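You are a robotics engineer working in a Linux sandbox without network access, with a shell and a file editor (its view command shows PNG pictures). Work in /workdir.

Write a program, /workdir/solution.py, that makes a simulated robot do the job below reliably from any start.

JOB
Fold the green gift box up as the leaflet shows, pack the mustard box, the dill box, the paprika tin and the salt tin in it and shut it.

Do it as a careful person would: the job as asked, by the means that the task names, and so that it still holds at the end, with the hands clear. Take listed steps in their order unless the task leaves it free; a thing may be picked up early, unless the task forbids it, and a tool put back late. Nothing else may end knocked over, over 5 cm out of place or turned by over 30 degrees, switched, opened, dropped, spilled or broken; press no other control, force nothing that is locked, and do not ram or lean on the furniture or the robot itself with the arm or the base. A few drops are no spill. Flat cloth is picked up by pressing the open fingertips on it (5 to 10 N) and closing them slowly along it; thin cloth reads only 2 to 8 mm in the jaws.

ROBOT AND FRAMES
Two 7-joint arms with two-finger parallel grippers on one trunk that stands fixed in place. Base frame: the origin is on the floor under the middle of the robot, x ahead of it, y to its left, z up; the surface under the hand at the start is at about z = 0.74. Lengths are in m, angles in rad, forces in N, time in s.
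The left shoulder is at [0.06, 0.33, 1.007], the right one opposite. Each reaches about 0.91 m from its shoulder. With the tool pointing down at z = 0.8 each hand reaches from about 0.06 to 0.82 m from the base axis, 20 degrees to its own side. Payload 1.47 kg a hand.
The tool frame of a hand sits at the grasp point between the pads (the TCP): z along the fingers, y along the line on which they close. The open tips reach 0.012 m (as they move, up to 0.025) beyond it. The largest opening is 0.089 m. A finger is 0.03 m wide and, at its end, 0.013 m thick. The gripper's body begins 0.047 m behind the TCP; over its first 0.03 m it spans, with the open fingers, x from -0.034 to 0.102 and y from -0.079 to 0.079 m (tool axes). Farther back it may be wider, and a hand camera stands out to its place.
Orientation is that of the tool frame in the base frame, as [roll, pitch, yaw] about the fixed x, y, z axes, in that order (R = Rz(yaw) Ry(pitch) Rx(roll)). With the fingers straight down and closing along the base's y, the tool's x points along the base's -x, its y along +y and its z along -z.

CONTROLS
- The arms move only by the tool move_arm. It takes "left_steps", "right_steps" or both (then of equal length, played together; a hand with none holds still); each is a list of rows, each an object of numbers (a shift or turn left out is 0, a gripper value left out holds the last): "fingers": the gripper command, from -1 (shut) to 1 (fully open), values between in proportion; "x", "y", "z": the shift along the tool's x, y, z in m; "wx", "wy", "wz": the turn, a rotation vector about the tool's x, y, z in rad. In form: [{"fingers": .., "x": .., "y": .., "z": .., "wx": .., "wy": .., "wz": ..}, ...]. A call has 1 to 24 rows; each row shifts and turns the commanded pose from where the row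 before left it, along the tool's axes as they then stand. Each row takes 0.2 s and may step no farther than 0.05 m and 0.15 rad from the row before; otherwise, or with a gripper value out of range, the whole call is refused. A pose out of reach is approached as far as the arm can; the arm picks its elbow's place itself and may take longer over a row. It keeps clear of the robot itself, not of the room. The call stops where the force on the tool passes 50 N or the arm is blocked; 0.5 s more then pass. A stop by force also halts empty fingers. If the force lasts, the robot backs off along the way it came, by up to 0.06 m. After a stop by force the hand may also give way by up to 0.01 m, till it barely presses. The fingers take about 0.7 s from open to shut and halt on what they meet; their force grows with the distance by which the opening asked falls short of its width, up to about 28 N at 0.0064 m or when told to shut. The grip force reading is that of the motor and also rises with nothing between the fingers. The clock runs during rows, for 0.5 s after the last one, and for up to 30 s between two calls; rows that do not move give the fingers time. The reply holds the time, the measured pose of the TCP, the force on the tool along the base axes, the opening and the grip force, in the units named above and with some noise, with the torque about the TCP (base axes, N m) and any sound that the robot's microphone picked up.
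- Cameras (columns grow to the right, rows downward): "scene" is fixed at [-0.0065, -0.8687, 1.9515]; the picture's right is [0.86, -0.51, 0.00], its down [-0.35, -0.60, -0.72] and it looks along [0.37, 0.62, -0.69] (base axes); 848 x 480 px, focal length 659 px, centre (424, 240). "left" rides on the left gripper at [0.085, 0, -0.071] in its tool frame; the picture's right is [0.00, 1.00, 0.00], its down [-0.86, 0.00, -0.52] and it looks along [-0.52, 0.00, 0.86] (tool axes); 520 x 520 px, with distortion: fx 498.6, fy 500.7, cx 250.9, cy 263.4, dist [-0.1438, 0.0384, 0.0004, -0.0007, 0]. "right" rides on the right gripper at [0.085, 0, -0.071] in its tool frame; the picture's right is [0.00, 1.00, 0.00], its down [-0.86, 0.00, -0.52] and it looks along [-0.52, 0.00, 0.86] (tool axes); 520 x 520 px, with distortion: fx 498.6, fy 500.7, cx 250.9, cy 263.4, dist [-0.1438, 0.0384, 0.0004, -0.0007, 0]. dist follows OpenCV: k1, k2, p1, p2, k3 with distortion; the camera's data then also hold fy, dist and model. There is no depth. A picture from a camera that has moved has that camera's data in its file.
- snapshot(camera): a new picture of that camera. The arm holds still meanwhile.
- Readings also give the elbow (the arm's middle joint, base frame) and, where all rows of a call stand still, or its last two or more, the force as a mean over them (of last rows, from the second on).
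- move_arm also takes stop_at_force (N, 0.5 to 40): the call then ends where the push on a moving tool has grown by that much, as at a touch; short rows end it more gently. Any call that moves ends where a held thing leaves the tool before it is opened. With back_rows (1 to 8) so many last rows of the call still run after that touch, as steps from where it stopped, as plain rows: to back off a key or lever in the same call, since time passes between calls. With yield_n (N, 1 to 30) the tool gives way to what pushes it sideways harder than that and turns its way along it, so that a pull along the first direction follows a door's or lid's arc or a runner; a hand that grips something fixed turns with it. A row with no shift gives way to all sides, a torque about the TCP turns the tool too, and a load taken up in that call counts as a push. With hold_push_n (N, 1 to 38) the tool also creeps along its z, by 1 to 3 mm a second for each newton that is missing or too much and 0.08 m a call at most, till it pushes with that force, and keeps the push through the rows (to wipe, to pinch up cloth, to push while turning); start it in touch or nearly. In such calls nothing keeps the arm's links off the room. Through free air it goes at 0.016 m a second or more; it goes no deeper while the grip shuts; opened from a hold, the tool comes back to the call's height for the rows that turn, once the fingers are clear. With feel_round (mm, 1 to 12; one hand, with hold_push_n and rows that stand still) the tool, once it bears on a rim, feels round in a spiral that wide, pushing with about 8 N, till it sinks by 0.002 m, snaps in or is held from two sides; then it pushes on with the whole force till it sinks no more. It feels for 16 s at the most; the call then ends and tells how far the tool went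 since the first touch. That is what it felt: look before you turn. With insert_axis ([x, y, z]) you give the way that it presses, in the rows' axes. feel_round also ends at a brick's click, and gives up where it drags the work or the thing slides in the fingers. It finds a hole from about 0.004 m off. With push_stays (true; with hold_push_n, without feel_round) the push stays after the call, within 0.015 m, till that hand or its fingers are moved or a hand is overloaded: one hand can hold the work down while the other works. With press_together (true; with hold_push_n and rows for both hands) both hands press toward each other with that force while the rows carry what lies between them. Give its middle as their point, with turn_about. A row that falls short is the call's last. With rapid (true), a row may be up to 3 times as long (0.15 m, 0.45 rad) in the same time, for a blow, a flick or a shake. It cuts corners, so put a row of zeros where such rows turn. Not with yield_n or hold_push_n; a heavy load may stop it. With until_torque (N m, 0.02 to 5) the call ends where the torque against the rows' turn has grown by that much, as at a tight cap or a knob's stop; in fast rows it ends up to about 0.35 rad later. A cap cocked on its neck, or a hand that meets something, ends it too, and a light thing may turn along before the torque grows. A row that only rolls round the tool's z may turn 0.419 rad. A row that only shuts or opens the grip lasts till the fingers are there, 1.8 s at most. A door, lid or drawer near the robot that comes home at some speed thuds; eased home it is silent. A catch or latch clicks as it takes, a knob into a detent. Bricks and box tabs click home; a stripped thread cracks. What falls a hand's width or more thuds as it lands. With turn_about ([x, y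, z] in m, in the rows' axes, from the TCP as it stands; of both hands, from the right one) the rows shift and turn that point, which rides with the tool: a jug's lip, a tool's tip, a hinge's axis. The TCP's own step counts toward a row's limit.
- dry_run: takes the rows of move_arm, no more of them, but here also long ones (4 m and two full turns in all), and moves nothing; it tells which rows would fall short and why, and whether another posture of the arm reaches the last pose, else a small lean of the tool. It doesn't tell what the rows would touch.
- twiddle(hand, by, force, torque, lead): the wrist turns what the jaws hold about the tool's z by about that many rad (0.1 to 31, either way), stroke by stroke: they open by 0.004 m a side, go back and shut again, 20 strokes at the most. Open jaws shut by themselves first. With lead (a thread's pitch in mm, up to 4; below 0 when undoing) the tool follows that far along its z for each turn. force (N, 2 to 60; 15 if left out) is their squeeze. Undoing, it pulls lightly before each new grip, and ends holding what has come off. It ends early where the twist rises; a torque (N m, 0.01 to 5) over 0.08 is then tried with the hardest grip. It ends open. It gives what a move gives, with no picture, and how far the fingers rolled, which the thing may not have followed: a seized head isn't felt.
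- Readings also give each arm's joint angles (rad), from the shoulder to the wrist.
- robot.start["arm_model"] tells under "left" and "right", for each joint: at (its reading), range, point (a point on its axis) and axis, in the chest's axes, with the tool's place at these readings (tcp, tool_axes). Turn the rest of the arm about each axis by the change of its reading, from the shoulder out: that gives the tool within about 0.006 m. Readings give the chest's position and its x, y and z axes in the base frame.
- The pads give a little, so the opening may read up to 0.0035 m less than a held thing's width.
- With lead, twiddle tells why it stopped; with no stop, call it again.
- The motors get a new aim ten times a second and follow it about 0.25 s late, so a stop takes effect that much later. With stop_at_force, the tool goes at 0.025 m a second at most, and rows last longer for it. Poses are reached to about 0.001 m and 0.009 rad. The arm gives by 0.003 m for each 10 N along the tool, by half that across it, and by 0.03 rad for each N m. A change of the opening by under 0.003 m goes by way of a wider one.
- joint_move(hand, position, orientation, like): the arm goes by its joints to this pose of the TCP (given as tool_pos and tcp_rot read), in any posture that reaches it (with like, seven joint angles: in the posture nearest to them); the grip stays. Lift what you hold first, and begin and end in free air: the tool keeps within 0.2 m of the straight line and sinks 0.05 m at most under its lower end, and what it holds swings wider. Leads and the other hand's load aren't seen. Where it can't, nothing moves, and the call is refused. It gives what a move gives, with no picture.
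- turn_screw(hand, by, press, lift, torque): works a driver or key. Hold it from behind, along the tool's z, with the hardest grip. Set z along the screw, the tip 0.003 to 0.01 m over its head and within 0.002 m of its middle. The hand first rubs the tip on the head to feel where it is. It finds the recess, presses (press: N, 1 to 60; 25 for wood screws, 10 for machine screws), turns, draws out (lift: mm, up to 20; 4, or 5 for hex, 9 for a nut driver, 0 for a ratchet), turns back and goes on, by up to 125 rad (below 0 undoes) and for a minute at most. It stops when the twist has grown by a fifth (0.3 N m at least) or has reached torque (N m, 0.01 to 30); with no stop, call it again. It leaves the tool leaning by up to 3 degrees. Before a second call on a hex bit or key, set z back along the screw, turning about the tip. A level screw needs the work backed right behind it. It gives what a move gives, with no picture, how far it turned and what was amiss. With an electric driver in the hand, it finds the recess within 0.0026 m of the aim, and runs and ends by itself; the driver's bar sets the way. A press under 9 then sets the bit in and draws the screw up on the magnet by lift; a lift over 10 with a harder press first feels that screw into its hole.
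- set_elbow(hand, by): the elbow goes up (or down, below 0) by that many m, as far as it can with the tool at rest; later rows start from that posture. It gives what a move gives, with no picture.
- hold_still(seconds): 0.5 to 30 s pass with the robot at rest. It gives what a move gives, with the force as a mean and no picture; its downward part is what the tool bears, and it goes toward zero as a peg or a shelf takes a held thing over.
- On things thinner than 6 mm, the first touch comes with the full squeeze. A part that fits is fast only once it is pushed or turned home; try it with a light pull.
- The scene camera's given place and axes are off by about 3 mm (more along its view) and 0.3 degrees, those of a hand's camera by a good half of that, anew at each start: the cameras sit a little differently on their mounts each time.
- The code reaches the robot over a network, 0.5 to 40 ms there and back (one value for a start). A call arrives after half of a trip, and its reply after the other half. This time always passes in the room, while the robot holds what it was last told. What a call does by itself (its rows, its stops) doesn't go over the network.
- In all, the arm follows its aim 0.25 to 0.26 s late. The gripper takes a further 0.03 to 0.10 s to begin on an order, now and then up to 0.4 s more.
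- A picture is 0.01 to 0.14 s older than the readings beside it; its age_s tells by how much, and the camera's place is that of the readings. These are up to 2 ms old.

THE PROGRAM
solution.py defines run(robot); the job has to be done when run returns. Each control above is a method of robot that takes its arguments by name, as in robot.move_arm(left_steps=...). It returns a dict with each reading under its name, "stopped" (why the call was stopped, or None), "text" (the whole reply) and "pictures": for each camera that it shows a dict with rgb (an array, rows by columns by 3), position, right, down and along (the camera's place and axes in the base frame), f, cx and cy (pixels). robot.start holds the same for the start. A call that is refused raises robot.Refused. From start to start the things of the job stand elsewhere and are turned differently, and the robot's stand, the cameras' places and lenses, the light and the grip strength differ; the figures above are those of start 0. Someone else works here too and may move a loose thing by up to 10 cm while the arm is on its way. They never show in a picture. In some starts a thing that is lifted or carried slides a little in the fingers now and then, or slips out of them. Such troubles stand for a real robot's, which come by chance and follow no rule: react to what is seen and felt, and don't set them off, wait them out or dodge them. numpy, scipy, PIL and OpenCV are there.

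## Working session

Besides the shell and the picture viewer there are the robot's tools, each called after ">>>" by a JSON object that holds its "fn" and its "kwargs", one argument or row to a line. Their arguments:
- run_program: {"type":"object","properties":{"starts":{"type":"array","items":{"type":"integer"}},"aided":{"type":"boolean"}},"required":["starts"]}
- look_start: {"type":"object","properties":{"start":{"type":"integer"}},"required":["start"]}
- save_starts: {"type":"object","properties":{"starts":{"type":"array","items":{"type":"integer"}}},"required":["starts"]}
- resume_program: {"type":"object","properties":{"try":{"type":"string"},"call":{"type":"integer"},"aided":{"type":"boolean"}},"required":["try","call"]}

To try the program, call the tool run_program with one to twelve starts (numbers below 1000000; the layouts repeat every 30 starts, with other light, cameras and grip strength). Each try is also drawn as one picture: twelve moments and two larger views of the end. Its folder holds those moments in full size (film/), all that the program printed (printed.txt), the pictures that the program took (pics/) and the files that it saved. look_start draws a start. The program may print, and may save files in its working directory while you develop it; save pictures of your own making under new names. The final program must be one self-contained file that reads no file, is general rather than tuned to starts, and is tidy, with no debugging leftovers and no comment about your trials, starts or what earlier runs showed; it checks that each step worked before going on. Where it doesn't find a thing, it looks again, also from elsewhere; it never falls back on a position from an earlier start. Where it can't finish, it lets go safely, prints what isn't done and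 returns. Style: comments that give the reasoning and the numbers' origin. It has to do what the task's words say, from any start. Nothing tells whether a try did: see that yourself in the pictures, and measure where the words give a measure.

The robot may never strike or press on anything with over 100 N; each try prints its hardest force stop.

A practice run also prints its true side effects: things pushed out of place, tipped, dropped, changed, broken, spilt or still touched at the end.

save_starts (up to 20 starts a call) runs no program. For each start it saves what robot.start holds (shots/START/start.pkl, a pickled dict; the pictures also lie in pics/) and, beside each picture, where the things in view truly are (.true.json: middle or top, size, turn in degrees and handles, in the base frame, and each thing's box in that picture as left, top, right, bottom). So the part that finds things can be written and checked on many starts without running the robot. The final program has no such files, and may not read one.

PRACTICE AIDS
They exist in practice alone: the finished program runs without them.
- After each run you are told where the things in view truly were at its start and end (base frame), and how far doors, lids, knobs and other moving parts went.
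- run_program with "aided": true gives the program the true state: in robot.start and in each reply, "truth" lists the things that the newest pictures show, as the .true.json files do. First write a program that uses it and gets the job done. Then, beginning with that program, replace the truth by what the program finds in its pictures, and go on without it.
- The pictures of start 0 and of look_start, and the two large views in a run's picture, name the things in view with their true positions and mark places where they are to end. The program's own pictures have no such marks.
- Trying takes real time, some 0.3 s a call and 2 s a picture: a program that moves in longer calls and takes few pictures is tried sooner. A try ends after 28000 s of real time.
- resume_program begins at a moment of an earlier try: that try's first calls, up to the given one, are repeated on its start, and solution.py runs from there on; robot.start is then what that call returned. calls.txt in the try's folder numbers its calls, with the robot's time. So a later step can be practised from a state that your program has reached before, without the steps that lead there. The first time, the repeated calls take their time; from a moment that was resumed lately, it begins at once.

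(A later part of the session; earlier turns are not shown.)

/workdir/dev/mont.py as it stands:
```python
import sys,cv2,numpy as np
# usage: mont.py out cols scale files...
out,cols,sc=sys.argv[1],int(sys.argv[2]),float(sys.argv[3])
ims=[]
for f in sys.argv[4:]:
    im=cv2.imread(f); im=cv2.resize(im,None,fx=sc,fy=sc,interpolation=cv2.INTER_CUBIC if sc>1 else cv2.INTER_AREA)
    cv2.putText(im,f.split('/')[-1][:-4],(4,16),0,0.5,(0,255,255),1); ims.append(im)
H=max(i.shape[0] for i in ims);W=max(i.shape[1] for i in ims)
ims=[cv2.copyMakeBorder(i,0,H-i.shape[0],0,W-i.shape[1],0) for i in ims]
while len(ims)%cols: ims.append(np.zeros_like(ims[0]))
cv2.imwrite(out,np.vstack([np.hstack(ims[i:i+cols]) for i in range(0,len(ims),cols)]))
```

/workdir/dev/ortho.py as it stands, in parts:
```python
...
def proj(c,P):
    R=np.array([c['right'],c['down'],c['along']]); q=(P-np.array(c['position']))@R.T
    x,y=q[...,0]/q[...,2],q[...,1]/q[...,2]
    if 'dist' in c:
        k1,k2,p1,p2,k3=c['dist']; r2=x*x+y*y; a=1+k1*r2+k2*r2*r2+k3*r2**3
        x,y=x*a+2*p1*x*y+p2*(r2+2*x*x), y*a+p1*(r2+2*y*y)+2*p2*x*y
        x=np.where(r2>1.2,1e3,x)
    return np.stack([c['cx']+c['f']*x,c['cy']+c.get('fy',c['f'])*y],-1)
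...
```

View /workdir/dev/m.png

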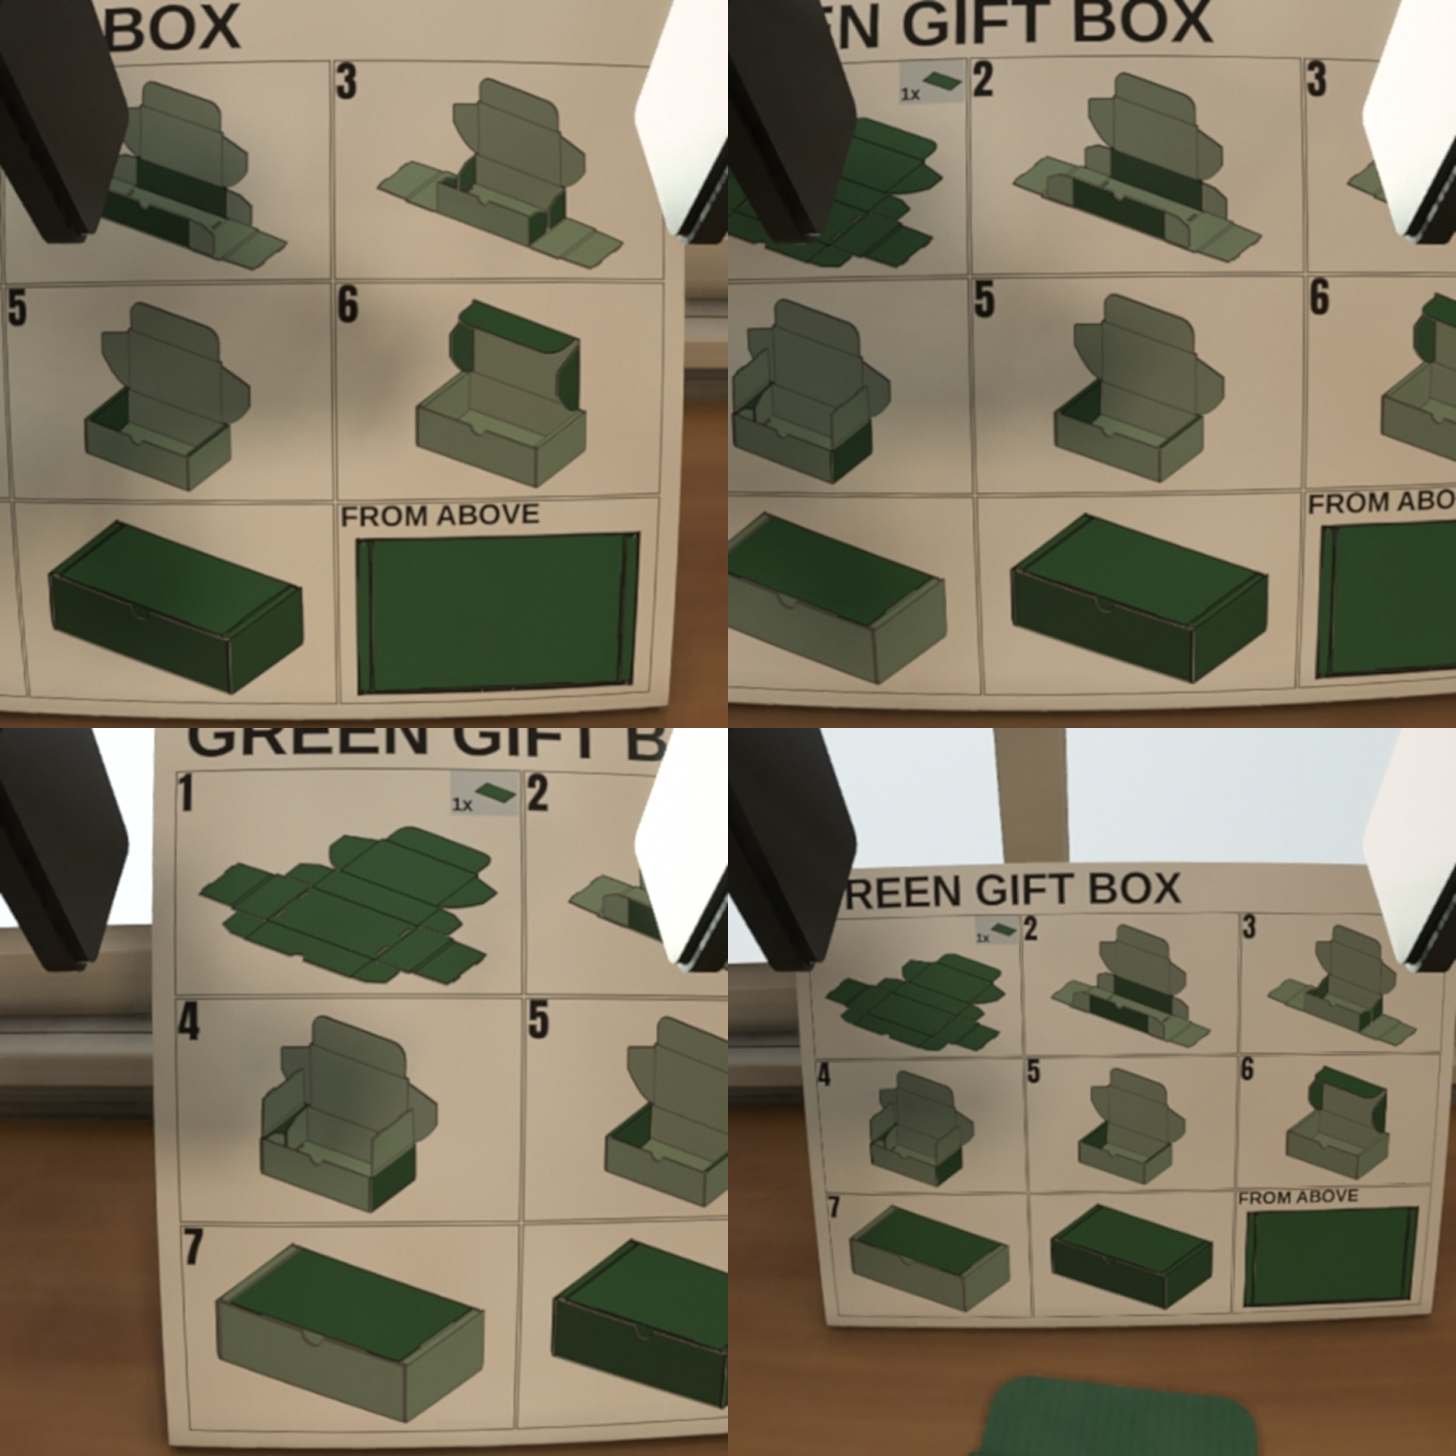

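View /workdir/dev/ortho.png

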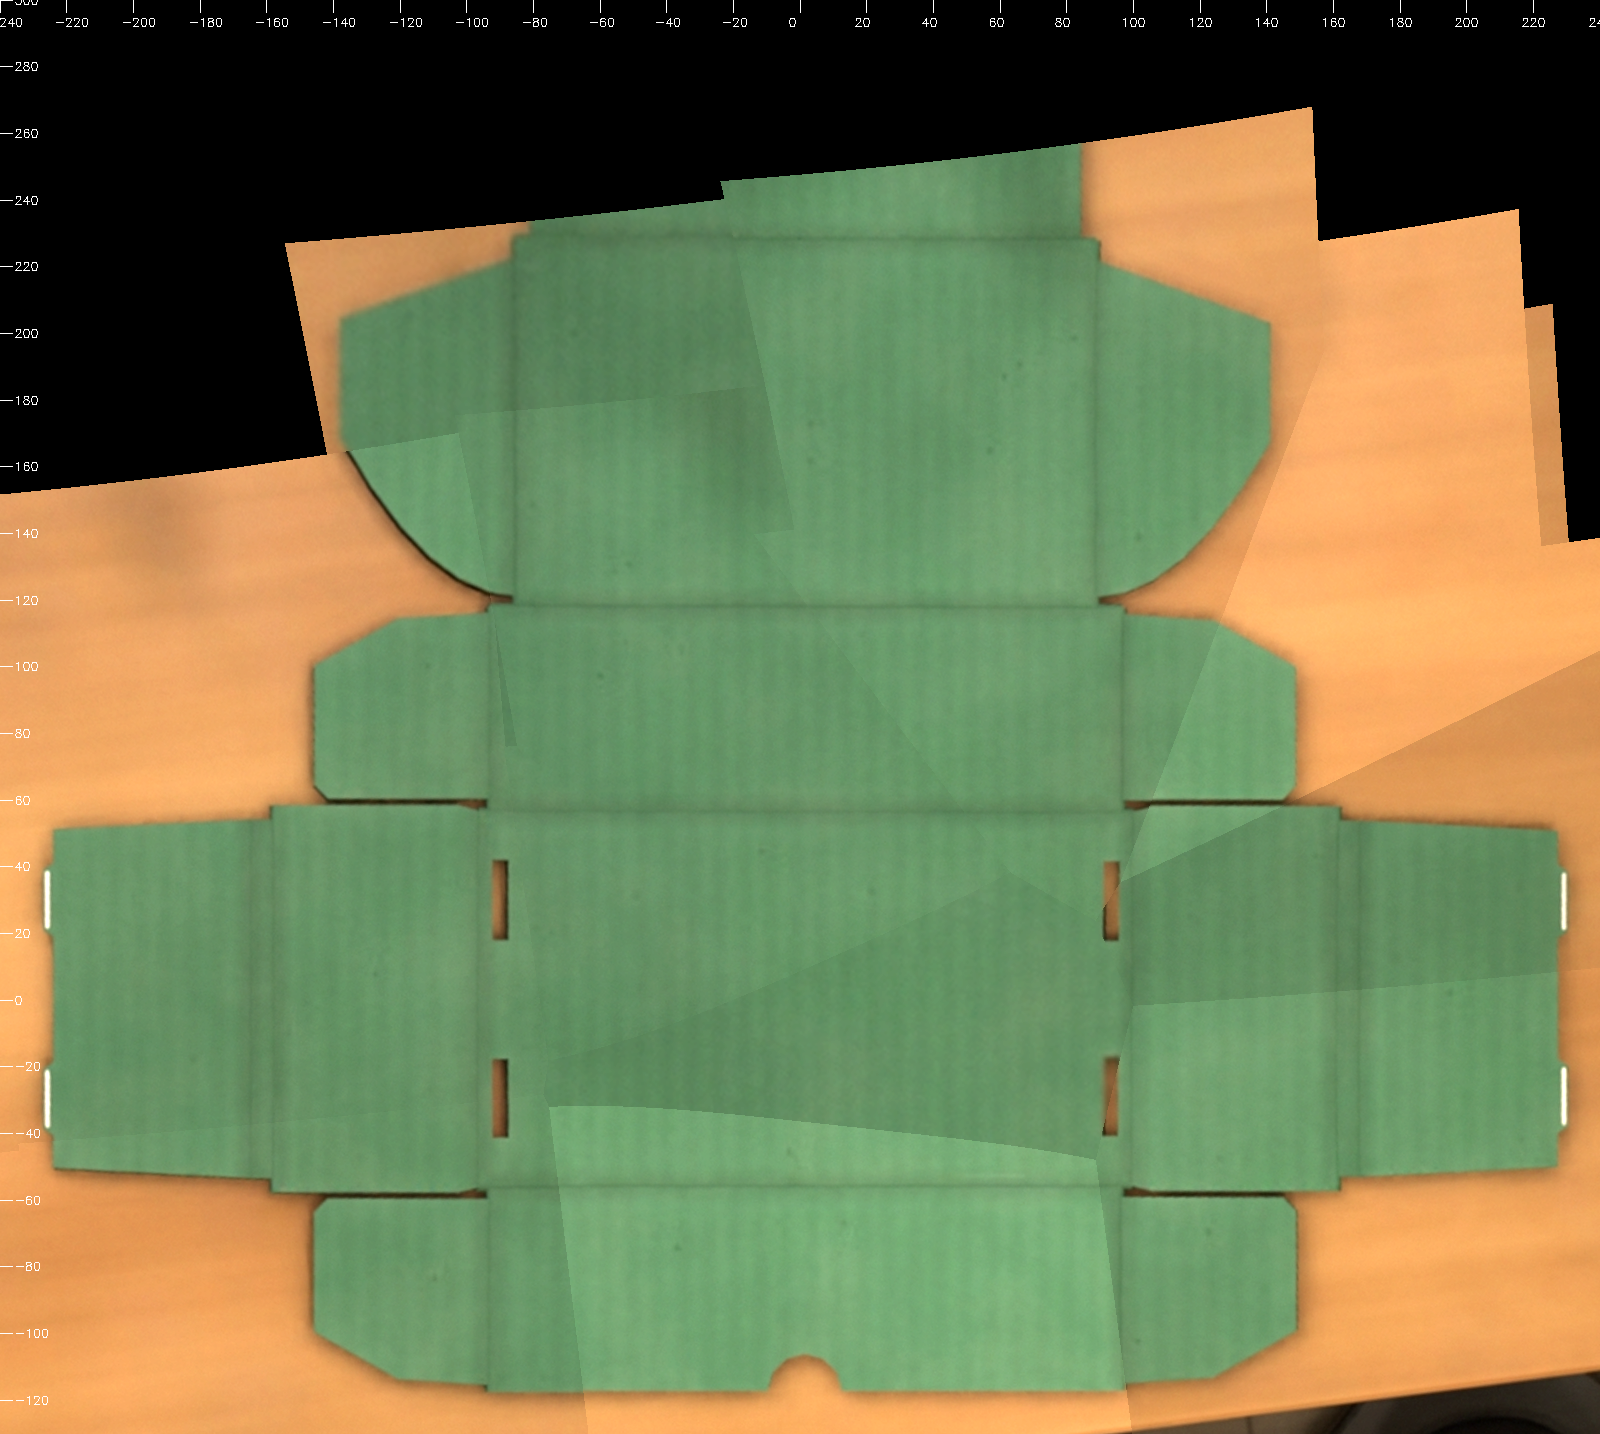

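```bash
cd /workdir
pip list 2>/dev/null | head -40; which gcc g++ cc
```

```text
which: no gcc in (/usr/local/sbin:/usr/local/bin:/usr/sbin:/usr/bin:/sbin:/bin)
which: no g++ in (/usr/local/sbin:/usr/local/bin:/usr/sbin:/usr/bin:/sbin:/bin)
which: no cc in (/usr/local/sbin:/usr/local/bin:/usr/sbin:/usr/bin:/sbin:/bin)
```

View /workdir/runs/005_start0/film.png

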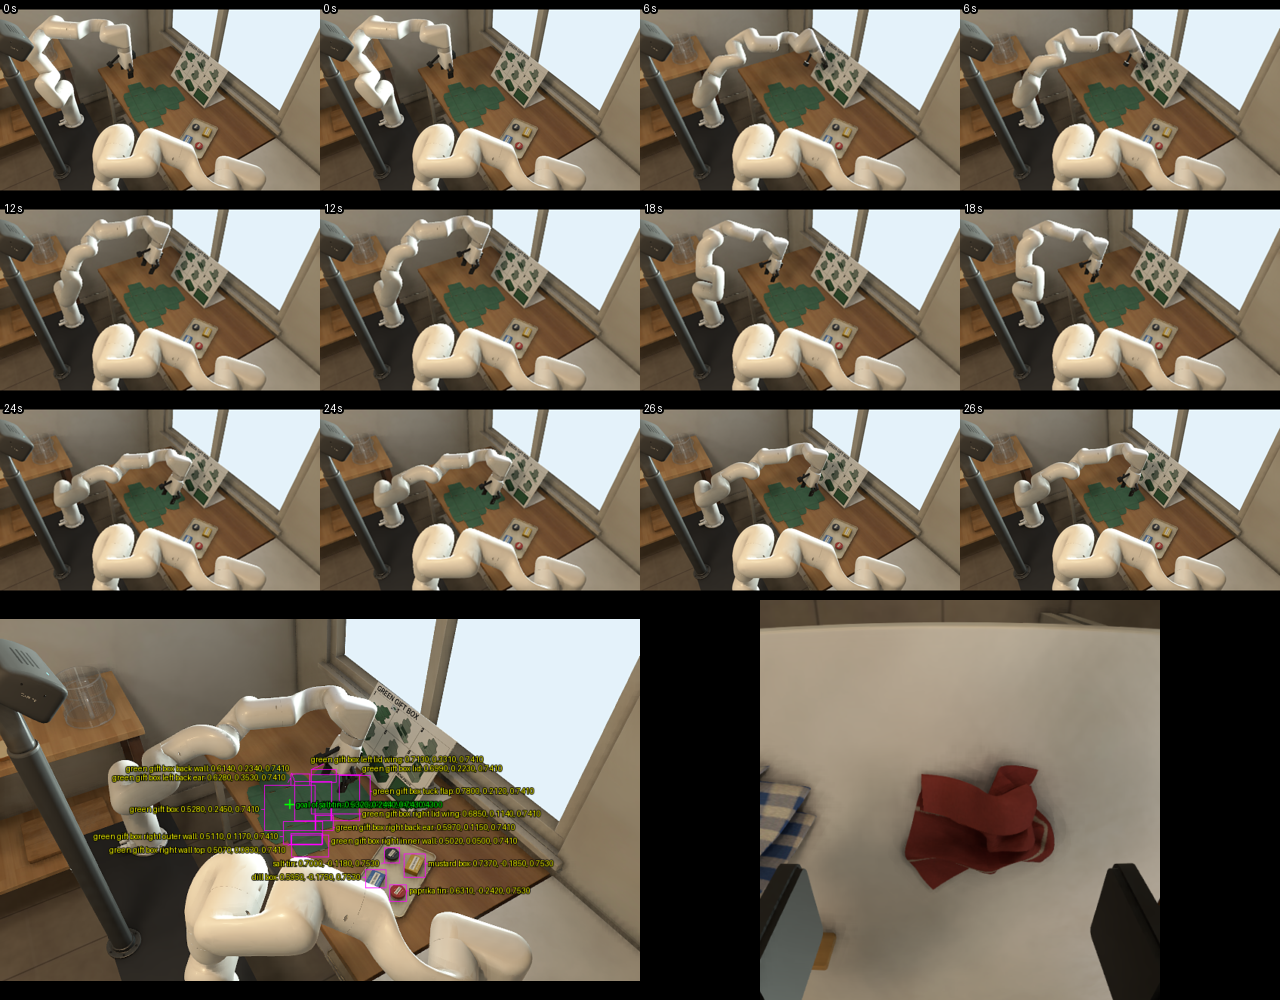

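```bash
cd /workdir; cat > dev/lib0.py <<'E'
import numpy as np, cv2, json, math, pickle
from scipy.spatial.transform import Rotation as Rot
np.set_printoptions(precision=4,suppress=True,linewidth=170)
def rpy(r): return Rot.from_euler('xyz', r).as_matrix()
def rv(v): return Rot.from_rotvec(v).as_matrix()
def unit(v): v=np.asarray(v,float); return v/np.linalg.norm(v)
DOWN=np.array([[-1,0,0],[0,1,0],[0,0,-1.]])
def frame(z,x):
    z=unit(z); x=np.asarray(x,float); x=unit(x-z*(x@z)); return np.array([x,np.cross(z,x),z]).T

class Rig:
    def __init__(s, robot):
        s.r=robot; s.last=robot.start
    def meas(s,h): return np.array(s.last[h+'_tool_pos']), rpy(s.last[h+'_tcp_rot'])
    def rows(s,h,p,R,fingers=None,step=0.04,ang=0.13):
        p0,R0=s.meas(h)
        w=Rot.from_matrix(R0.T@R).as_rotvec()
        n=max(1,int(np.ceil(np.linalg.norm(p-p0)/step)),int(np.ceil(np.linalg.norm(w)/ang)))
        out=[];Rc=R0
        for i in range(n):
            d=Rc.T@(p-p0)/n
            row=dict(x=d[0],y=d[1],z=d[2],wx=w[0]/n,wy=w[1]/n,wz=w[2]/n)
            row={k:float(v) for k,v in row.items()}
            if fingers is not None: row['fingers']=fingers
            out.append(row); Rc=Rc@rv(w/n)
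        return out
    def go(s,h,p,R,fingers=None,step=0.04,**kw):
        rows=s.rows(h,np.array(p,float),R,fingers,step)
        for i in range(0,len(rows),24):
            s.last=s.r.move_arm(**{h+'_steps':rows[i:i+24]},**kw)
            if s.last['stopped']: break
        return s.last
    def raw(s,h,rows,**kw):
        s.last=s.r.move_arm(**{h+'_steps':rows},**kw); return s.last
E
cat dev/lib0.py > solution.py; cat >> solution.py <<'E'
def run(robot):
    g=Rig(robot)
    def pr(tag,h='left'):
        l=g.last; print(tag,l['t'],l[h+'_tool_pos'],l[h+'_tcp_rot'],l[h+'_ft_force'],l[h+'_opening'],l['stopped'])
    g.go('left',[0.50,0.08,0.93],DOWN); pr('a')
    Rr=rv([0,0,np.pi/2])@rv([0,-(np.pi/2-0.544),0])@DOWN
    cam=np.array([0.50,-0.20,0.97]); p=cam-Rr@np.array([0.085,0,-0.071])
    g.go('right',p,Rr); pr('r','right')
    def snap():
        robot.snapshot(camera='right'); pickle.dump(g.last,open('st%d.pkl'%snap.n,'wb')); snap.n+=1
    snap.n=0
    snap()
    g.go('left',[0.50,0.08,0.93],DOWN,-1); g.raw('left',[dict(fingers=-1)]); snap()
    g.go('left',[0.50,0.08,0.93],rv([0,0,-np.pi/2])@DOWN,-1); pr('b'); snap()
    g.raw('left',[dict(fingers=1)]); snap()
    g.raw('left',[dict(fingers=0)]); pr('half'); snap()
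    g.raw('left',[dict(fingers=-1)])
    g.go('right',[0.45,-0.35,1.0],DOWN)
    g.go('left',[0.50,0.42,0.9],DOWN); pr('c')
    for i in range(3): g.raw('left',[dict(x=0.)]); pr('zero')
    for i in range(3): g.raw('left',[dict(x=0.01)]); pr('x10')
    for ax,a in ((0,0),(0,30),(0,60),(0,-30),(1,15),(1,30),(1,45),(1,-15),(1,-30),(1,-45),(1,-60)):
        w=np.zeros(3); w[ax]=np.radians(a); R=DOWN@rv(w)
        g.go('left',[0.55,0.42,0.80],R)
        g.go('left',[0.55,0.42,0.775],R)
        g.go('left',[0.55,0.42,0.745],R,step=0.002,stop_at_force=3); pr('touch %d %d'%(ax,a))
        g.last=robot.hold_still(seconds=0.5); pr('   hold')
        if a==0:
            for i in range(3): g.raw('left',[dict(z=0.001)]); pr('z1')
            for i in range(2): g.raw('left',[dict(z=0.)]); pr('z0')
            print(g.last['text'])
        g.go('left',[0.55,0.42,0.80],R)
E
```

```text
(no output)
```

>>> {"fn": "run_program", "kwargs": {
  "starts": [18]
}}

```text
start 18: the program ran to its end; ended at 111 s after 81 calls; force stops 0; side effects: pressed on processor bowl with the arm or base; picture: runs/006_start18/film.png
truly, at the start (base frame, m): green gift box middle [0.587, 0.082, 0.741], turned -92.0 degrees; mustard box middle [0.62, -0.382, 0.753], turned 16.0 degrees; green gift box inside top [0.591, 0.082, 0.743], turned -92.0 degrees; dill box middle [0.754, -0.429, 0.753], turned 16.0 degrees; paprika tin middle [0.737, -0.355, 0.753], turned 7.0 degrees; salt tin middle [0.637, -0.456, 0.753], turned 7.0 degrees; green gift box right front ear middle [0.498, -0.035, 0.741], turned to -0.0 degrees (shut 90.0, open 0.0); green gift box front wall middle [0.5, 0.085, 0.741], turned to -0.0 degrees (shut 90.0, open 0.0); green gift box right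 outer wall middle [0.583, -0.046, 0.741], turned to -0.0 degrees (shut 90.0, open 0.0); seasoning tray middle [0.687, -0.405, 0.746], turned 13.0 degrees; green gift box right wall top middle [0.582, -0.08, 0.741], turned to 0.0 degrees (shut 90.0, open 0.0); green gift box right inner wall middle [0.581, -0.114, 0.741], turned to 0.0 degrees (shut 90.0, open 0.0); green gift box left front ear middle [0.505, 0.205, 0.741], turned to -0.0 degrees (shut 90.0, open 0.0); green gift box right back ear middle [0.669, -0.04, 0.741], turned to 0.0 degrees (shut 90.0, open 0.0); green gift box back wall middle [0.674, 0.08, 0.741], turned to -0.0 degrees (shut 90.0, open 0.0); green gift box left outer wall middle [0.591, 0.211, 0.741], turned to -0.0 degrees (shut 90.0, open 0.0)
truly, at the end (base frame, m): green gift box middle [0.587, 0.082, 0.741], turned -92.0 degrees; mustard box middle [0.62, -0.382, 0.753], turned 16.0 degrees; green gift box inside top [0.591, 0.082, 0.743], turned -92.0 degrees; dill box middle [0.754, -0.429, 0.753], turned 16.0 degrees; paprika tin middle [0.737, -0.355, 0.753], turned 7.0 degrees; salt tin middle [0.637, -0.456, 0.753], turned 7.0 degrees; green gift box left inner wall middle [0.593, 0.278, 0.741], turned to 0.0 degrees (shut 90.0, open 0.0); green gift box left wall top middle [0.592, 0.245, 0.741], turned to 0.0 degrees (shut 90.0, open 0.0); green gift box left outer wall middle [0.591, 0.211, 0.741], turned to -0.0 degrees (shut 90.0, open 0.0); green gift box left back ear middle [0.677, 0.2, 0.741], turned to 0.0 degrees (shut 90.0, open 0.0); green gift box left front ear middle [0.505, 0.205, 0.741], turned to -0.0 degrees (shut 90.0, open 0.0); green gift box left lid wing middle [0.764, 0.186, 0.741], turned to 0.0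 degrees (shut 90.0, open 0.0); green gift box back wall middle [0.674, 0.08, 0.741], turned to -0.0 degrees (shut 90.0, open 0.0); green gift box front wall middle [0.5, 0.085, 0.741], turned to -0.0 degrees (shut 90.0, open 0.0); green gift box lid middle [0.759, 0.077, 0.741], turned to -0.0 degrees (shut 90.0, open 0.0); green gift box tuck flap middle [0.841, 0.074, 0.741], turned to -0.0 degrees (shut 90.0, open 0.0)
truly, parts that move: green gift box right front ear turns from 90 (shut) to 0 (open) degrees: -0 at the start, -0 to -0 on the way, -0 at the end; green gift box front wall turns from 90 (shut) to 0 (open) degrees: -0 at the start, -0 to -0 on the way, -0 at the end; green gift box right outer wall turns from 90 (shut) to 0 (open) degrees: -0 at the start, -0 to -0 on the way, -0 at the end; green gift box right wall top turns from 90 (shut) to 0 (open) degrees: 0 at the start, 0 to 0 on the way, 0 at the end; green gift box right inner wall turns from 90 (shut) to 0 (open) degrees: 0 at the start, 0 to 0 on the way, 0 at the end; green gift box left front ear turns from 90 (shut) to 0 (open) degrees: -0 at the start, -0 to -0 on the way, -0 at the end; green gift box right back ear turns from 90 (shut) to 0 (open) degrees: 0 at the start, 0 to 0 on the way, 0 at the end; green gift box back wall turns from 90 (shut) to 0 (open) degrees: -0 at the start, -0 to -0 on the way, -0 at the end
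9.0 [0.5498, 0.4195, 0.7652] [2.618, 0.002, 3.14] [0.3, -0.6, 1.0] 0.0 stopped in row 6 (left hand): the force on the tool changed by as much as was asked; the commanded pose now lies on the row's line, as far along as the tool got
   hold 60.0 [0.5498, 0.4196, 0.7652] [2.618, 0.002, 3.14] [0.5, 0.1, -0.7] 0.0 None
touch 1 15 64.6 [0.5498, 0.4209, 0.7674] [3.138, -0.264, -3.14] [-0.3, 0.1, -0.2] 0.0 stopped in row 6 (left hand): the force on the tool changed by as much as was asked; the commanded pose now lies on the row's line, as far along as the tool got
   hold 65.6 [0.5498, 0.421, 0.7674] [3.138, -0.264, -3.14] [0.2, -0.9, 0.2] 0.0 None
touch 1 30 69.8 [0.5499, 0.4196, 0.7684] [3.14, -0.526, -3.14] [-0.1, -0.2, 0.2] 0.0 stopped in row 6 (left hand): the force on the tool changed by as much as was asked; the commanded pose now lies on the row's line, as far along as the tool got
   hold 70.8 [0.5503, 0.421, 0.7685] [3.14, -0.526, -3.14] [0.1, 0.4, -0.7] 0.0 None
touch 1 45 74.9 [0.5504, 0.4195, 0.7678] [3.133, -0.786, 3.142] [-0.5, 0.2, 1.0] 0.0 stopped in row 5 (left hand): the force on the tool changed by as much as was asked; the commanded pose now lies on the row's line, as far along as the tool got
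   hold 75.9 [0.5505, 0.4195, 0.7678] [3.135, -0.784, 3.142] [-1.0, -0.5, 0.5] 0.0 None
touch 1 -15 83.3 [0.5655, 0.3848, 0.7916] [3.136, 0.061, 3.117] [0.7, 0.3, 0.1] 0.0 stopped in row 9 (left hand): the arm was blocked (forearm on something outside); the commanded pose is now the measured one
   hold 84.3 [0.5654, 0.3848, 0.7917] [3.136, 0.061, 3.117] [0.2, 0.5, -0.2] 0.0 None
touch 1 -30 90.9 [0.5794, 0.3487, 0.7898] [3.14, 0.199, 3.088] [-0.3, 0.7, -0.7] 0.0 stopped in row 7 (left hand): the arm was blocked (forearm on something outside); the commanded pose is now the measured one
   hold 91.9 [0.5793, 0.3485, 0.7898] [-3.142, 0.199, 3.086] [-0.2, 0.2, -0.7] 0.0 None
touch 1 -45 99.7 [0.5943, 0.3138, 0.7899] [-3.14, 0.368, 3.072] [0.7, -0.4, 0.3] 0.0 stopped in row 8 (left hand): the arm was blocked (forearm on something outside); the commanded pose is now the measured one
   hold 100.7 [0.594, 0.3135, 0.79] [-3.14, 0.368, 3.072] [-0.1, 0.4, -0.5] 0.0 None
touch 1 -60 108.6 [0.6066, 0.2855, 0.7898] [3.135, 0.544, 3.06] [0.7, 0.6, 0.8] 0.0 stopped in row 8 (left hand): the arm was blocked (forearm on something outside); the commanded pose is now the measured one
   hold 109.6 [0.6066, 0.2855, 0.7898] [3.136, 0.544, 3.059] [-0.1, -0.1, 0.1] 0.0 None
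```

```bash
cd /workdir; R=$(ls -d runs/*|tail -1); cat $R/printed.txt | cut -c1-220; python3 dev/mont.py dev/m.png 3 1 $(ls $R/pics/*right.png | tail -5)
```

```text
a 1.5 [0.5004, 0.0791, 0.9297] [3.141, -0.002, -3.141] [-0.2, -0.2, -0.3] 0.0888 None
r 4.8 [0.4999, -0.0963, 1.0059] [3.14, 1.03, -1.571] [-0.2, 0.0, -0.1] 0.0884 None
b 9.9 [0.4989, 0.0818, 0.9271] [-3.136, -0.004, 1.878] [0.0, 0.3, 0.6] 0.0001 None
half 13.2 [0.4997, 0.0824, 0.9278] [-3.138, -0.004, 1.878] [0.0, -0.8, -0.2] 0.0444 None
c 20.0 [0.5034, 0.3596, 0.9064] [-3.133, 0.004, 2.908] [0.1, -0.1, -0.1] 0.0 stopped in row 10 (left hand): the arm was blocked (forearm on something outside); the commanded pose is now the measured one
zero 20.7 [0.5034, 0.3595, 0.9063] [-3.135, 0.004, 2.908] [0.5, 0.1, 0.4] 0.0 None
zero 21.4 [0.5034, 0.3595, 0.9063] [-3.135, 0.004, 2.908] [0.5, 0.3, 0.4] 0.0 None
zero 22.1 [0.5034, 0.3595, 0.9063] [-3.135, 0.004, 2.908] [0.2, -0.1, -0.4] 0.0 None
x10 23.8 [0.4971, 0.3446, 0.9144] [-3.135, 0.007, 2.892] [0.0, 0.4, -0.7] 0.0 stopped in row 1 (left hand): the arm was blocked (forearm on something outside); the commanded pose is now the measured one
x10 24.5 [0.4872, 0.3477, 0.9153] [-3.133, 0.009, 2.892] [0.1, 0.1, -0.1] 0.0 None
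x10 26.0 [0.4806, 0.3431, 0.9149] [-3.138, 0.007, 2.882] [0.3, 0.6, -0.8] 0.0 stopped in row 1 (left hand): the arm was blocked (forearm on something outside); the commanded pose is now the measured one
touch 0 0 31.4 [0.5, 0.3464, 0.895] [3.121, 0.014, 2.908] [-0.7, 0.7, -0.2] 0.0 stopped in row 9 (left hand): the arm was blocked (forearm on something outside); the commanded pose is now the measured one
   hold 32.5 [0.4999, 0.3464, 0.895] [3.122, 0.016, 2.908] [0.4, 0.0, 0.2] 0.0 None
z1 33.2 [0.4998, 0.3462, 0.8936] [3.122, 0.014, 2.908] [0.0, 0.0, -0.4] 0.0 None
z1 33.9 [0.5005, 0.3455, 0.8924] [3.122, 0.016, 2.908] [-0.2, -0.9, 0.3] 0.0 None
z1 34.6 [0.4997, 0.3449, 0.8925] [3.122, 0.016, 2.908] [0.4, 0.2, 0.5] 0.0 None
z0 35.3 [0.4997, 0.345, 0.8925] [3.122, 0.016, 2.908] [-0.3, -0.1, 0.5] 0.0 None
z0 36.0 [0.4997, 0.345, 0.8925] [3.122, 0.016, 2.908] [0.0, 0.4, 0.5] 0.0 None
t: 36.0
left_tool_pos: [0.4997, 0.345, 0.8925]
left_tcp_rot: [3.122, 0.016, 2.908]
left_ft_force: [0.0, 0.4, 0.5]
left_mean force: [0.03, 0.01, -0.37]
left_wrist_torque: [0.0, -0.03, -0.01]
left_opening: 0.0
left_gripper_force: 19.9
left_joint angles: [-1.288, 1.635, 1.957, 2.162, -1.429, 1.927, -2.492]
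left_elbow: [0.19, 0.5979, 1.0098]
right_tool_pos: [0.4506, -0.3506, 0.9985]
right_tcp_rot: [-3.136, -0.002, -3.138]
right_ft_force: [0.1, -0.2, -0.6]
right_mean force: [0.41, -0.26, -0.04]
right_wrist_torque: [0.03, 0.03, -0.03]
right_opening: 0.0884
right_gripper_force: 0.1
right_joint angles: [-1.012, -0.442, 0.831, 2.227, 0.335, 1.241, 2.794]
right_elbow: [0.0428, -0.2268, 1.2858]
left joints allow a turn about the tool's z of: [0.524, -6.283]
chest position: [-0.0, -0.0, 1.0068]
chest axes: [[1.0, 0.0, 0.0], [0.0, 1.0, 0.0], [0.0, 0.0, 1.0]]
hardest press of base, trunk or arm so far: 60 N
stops so far: 6
touch 0 30 43.3 [0.5358, 0.3509, 0.8615] [-3.087, 0.026, 2.988] [0.2, 0.4, -0.2] 0.0 stopped in row 9 (left hand): the arm was blocked (upper arm on something outside); the commanded pose is now the measured one
   hold 44.3 [0.5359, 0.3508, 0.8616] [-3.087, 0.026, 2.988] [0.9, -0.6, -0.4] 0.0 None
touch 0 60 51.6 [0.5544, 0.3471, 0.857] [-2.913, 0.044, 3.014] [0.2, -0.7, 0.0] 0.0 stopped in row 5 (left hand): the arm was blocked (forearm on something outside); the commanded pose is now the measured one
   hold 52.6 [0.5543, 0.3471, 0.857] [-2.913, 0.044, 3.014] [-0.2, 0.1, 0.6] 0.0 None
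touch 0 -30 59.0 [0.5498, 0.4195, 0.7652] [2.618, 0.002, 3.14] [0.3, -0.6, 1.0] 0.0 stopped in row 6 (left hand): the force on the tool changed by as much as was asked; the commanded pose now lies on the row's line, as f
   hold 60.0 [0.5498, 0.4196, 0.7652] [2.618, 0.002, 3.14] [0.5, 0.1, -0.7] 0.0 None
touch 1 15 64.6 [0.5498, 0.4209, 0.7674] [3.138, -0.264, -3.14] [-0.3, 0.1, -0.2] 0.0 stopped in row 6 (left hand): the force on the tool changed by as much as was asked; the commanded pose now lies on the row's line, as
   hold 65.6 [0.5498, 0.421, 0.7674] [3.138, -0.264, -3.14] [0.2, -0.9, 0.2] 0.0 None
touch 1 30 69.8 [0.5499, 0.4196, 0.7684] [3.14, -0.526, -3.14] [-0.1, -0.2, 0.2] 0.0 stopped in row 6 (left hand): the force on the tool changed by as much as was asked; the commanded pose now lies on the row's line, as 
   hold 70.8 [0.5503, 0.421, 0.7685] [3.14, -0.526, -3.14] [0.1, 0.4, -0.7] 0.0 None
touch 1 45 74.9 [0.5504, 0.4195, 0.7678] [3.133, -0.786, 3.142] [-0.5, 0.2, 1.0] 0.0 stopped in row 5 (left hand): the force on the tool changed by as much as was asked; the commanded pose now lies on the row's line, as 
   hold 75.9 [0.5505, 0.4195, 0.7678] [3.135, -0.784, 3.142] [-1.0, -0.5, 0.5] 0.0 None
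touch 1 -15 83.3 [0.5655, 0.3848, 0.7916] [3.136, 0.061, 3.117] [0.7, 0.3, 0.1] 0.0 stopped in row 9 (left hand): the arm was blocked (forearm on something outside); the commanded pose is now the measured one
   hold 84.3 [0.5654, 0.3848, 0.7917] [3.136, 0.061, 3.117] [0.2, 0.5, -0.2] 0.0 None
touch 1 -30 90.9 [0.5794, 0.3487, 0.7898] [3.14, 0.199, 3.088] [-0.3, 0.7, -0.7] 0.0 stopped in row 7 (left hand): the arm was blocked (forearm on something outside); the commanded pose is now the measured one
   hold 91.9 [0.5793, 0.3485, 0.7898] [-3.142, 0.199, 3.086] [-0.2, 0.2, -0.7] 0.0 None
touch 1 -45 99.7 [0.5943, 0.3138, 0.7899] [-3.14, 0.368, 3.072] [0.7, -0.4, 0.3] 0.0 stopped in row 8 (left hand): the arm was blocked (forearm on something outside); the commanded pose is now the measured one
   hold 100.7 [0.594, 0.3135, 0.79] [-3.14, 0.368, 3.072] [-0.1, 0.4, -0.5] 0.0 None
touch 1 -60 108.6 [0.6066, 0.2855, 0.7898] [3.135, 0.544, 3.06] [0.7, 0.6, 0.8] 0.0 stopped in row 8 (left hand): the arm was blocked (forearm on something outside); the commanded pose is now the measured one
   hold 109.6 [0.6066, 0.2855, 0.7898] [3.136, 0.544, 3.059] [-0.1, -0.1, 0.1] 0.0 None
```

View /workdir/dev/m.png

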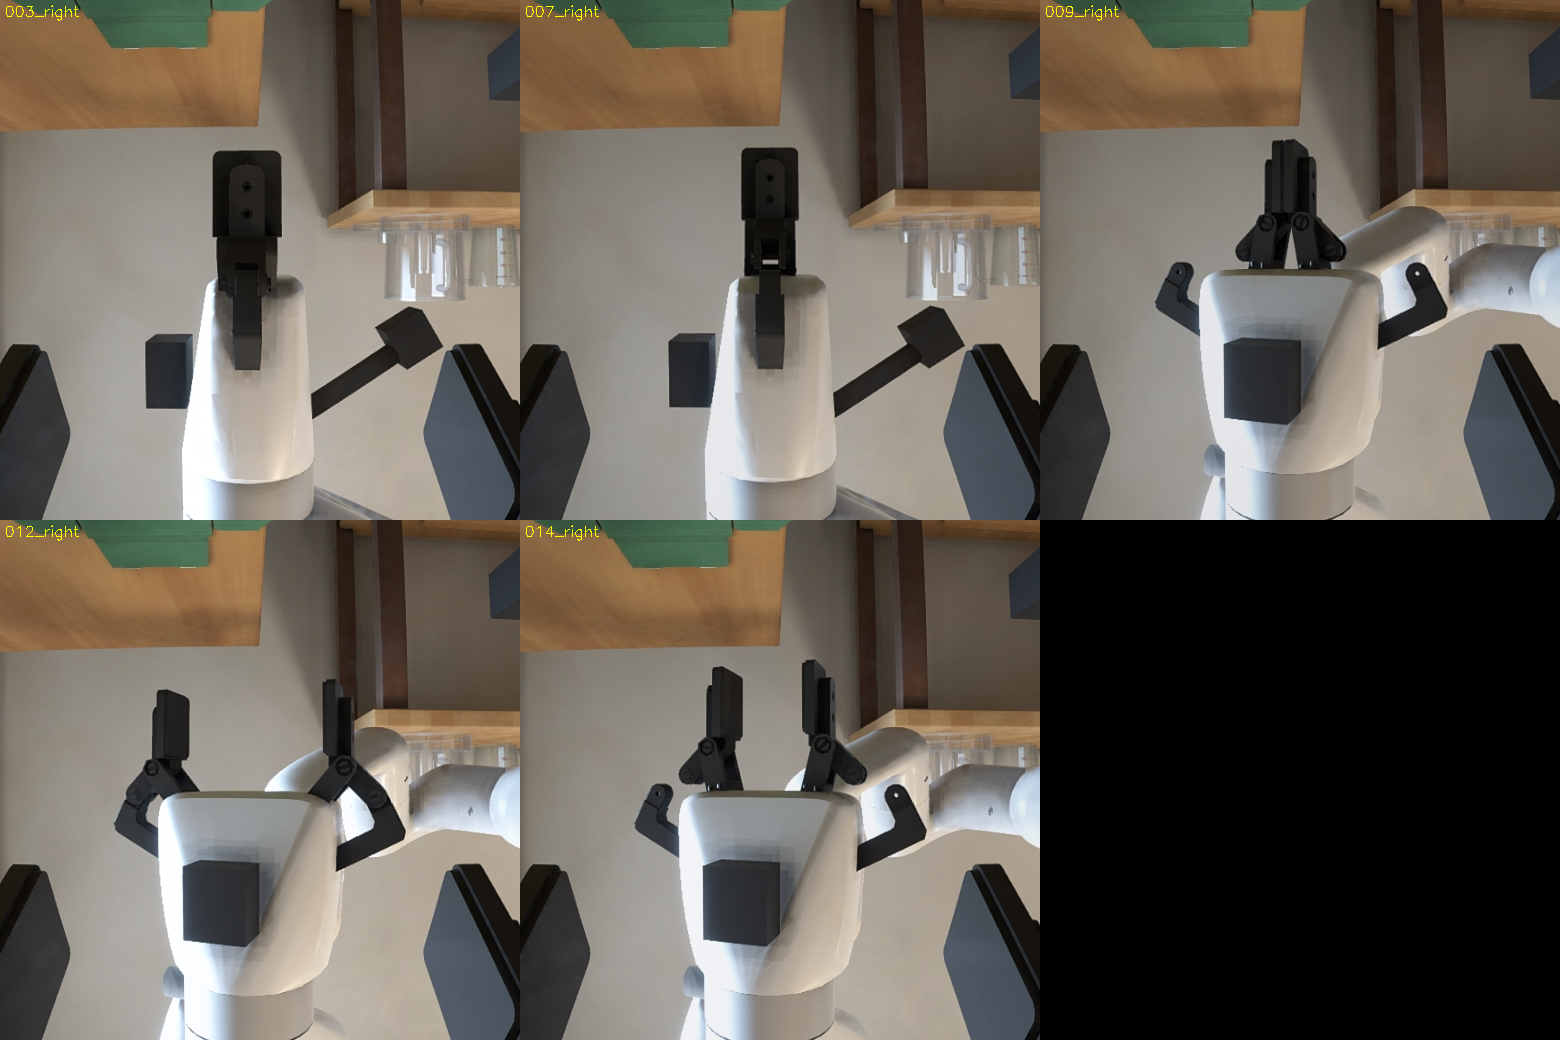

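```bash
cd /workdir
ls runs/006_start18; cat > dev/hand.py <<'E'
import numpy as np, cv2, sys, json, pickle
from scipy.spatial.transform import Rotation as Rot
def tipz(o): return 25-13*(o/89)**2
def hexa(x0,x1,y0,y1,z0,z1,x0b=None,x1b=None,y0b=None,y1b=None):
    # z0 = front face, z1 = back face
    x0b=x0 if x0b is None else x0b; x1b=x1 if x1b is None else x1b; y0b=y0 if y0b is None else y0b; y1b=y1 if y1b is None else y1b
    return np.array([[x0,y0,z0],[x1,y0,z0],[x1,y1,z0],[x0,y1,z0],[x0b,y0b,z1],[x1b,y0b,z1],[x1b,y1b,z1],[x0b,y1b,z1]],float)
def parts(o):
    t=tipz(o); h=o/2; P={}
    for s,n in ((1,'+'),(-1,'-')):
        m=np.array([1,s,1])
        P['pad'+n]=hexa(-15,15,h,h+7.5,t,t-39)*m
        P['rib'+n]=hexa(-8,8,h+7,h+13,t-6,t-42)*m
        P['fing'+n]=hexa(-13,13,h+3,h+17,t-39,t-60,y1b=h+33)*m
        P['link'+n]=hexa(-14,14,h+3,h+17,t-42,-48,y0b=10,y1b=30)*m
        P['knuck'+n]=hexa(-7,7,62,79,-42,-68,y0b=66,y1b=82)*m
        P['knuck2'+n]=hexa(-7,7,66,82,-68,-92,y0b=40,y1b=52)*m
    P['body']=hexa(-21,21,-48,48,-47,-150,-37,37,-48,48)
    P['box']=hexa(-57,-33,-19,19,-78,-118)
    c=hexa(-14,14,-14,14,0,-28)@Rot.from_rotvec([0,-0.544,0]).as_matrix().T+[85,0,-71]
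    P['cam']=c
    P['stalk']=hexa(80,92,-6,6,-86,-120,30,42)
    P['flange']=hexa(-40,40,-40,40,-150,-250)
    return P
EDGES=[(0,1),(1,2),(2,3),(3,0),(4,5),(5,6),(6,7),(7,4),(0,4),(1,5),(2,6),(3,7)]
if __name__=='__main__':
    from ortho import proj
    ims=[]
    for k,n in ((0,3),(1,7),(2,9),(3,12),(4,14)):
        l=pickle.load(open(f'runs/006_start18/st{k}.pkl','rb')); f=f'runs/006_start18/pics/{n:03d}_right'
        c=json.load(open(f+'.json')); im=cv2.resize(cv2.imread(f+'.png'),None,fx=2,fy=2,interpolation=cv2.INTER_CUBIC)
        im=(255*(im/255.)**0.6).astype(np.uint8)
        R=Rot.from_euler('xyz',l['left_tcp_rot']).as_matrix(); p=np.array(l['left_tool_pos'])
        for nme,V in parts(l['left_opening']*1000).items():
            px=(proj(c,V/1000@R.T+p)*2+0.5)
            for a,b in EDGES: cv2.line(im,tuple(px[a].round().astype(int)),tuple(px[b].round().astype(int)),(0,255,0),1)
        ims.append(im[240:960,200:900])
    cv2.imwrite('dev/m.png',np.vstack([np.hstack(ims[1:3]),np.hstack(ims[3:5])]))
E
python3 dev/hand.py
```

```text
calls.txt
film
film.png
pics
printed.txt
solution.py
st0.pkl
st1.pkl
st2.pkl
st3.pkl
st4.pkl
```

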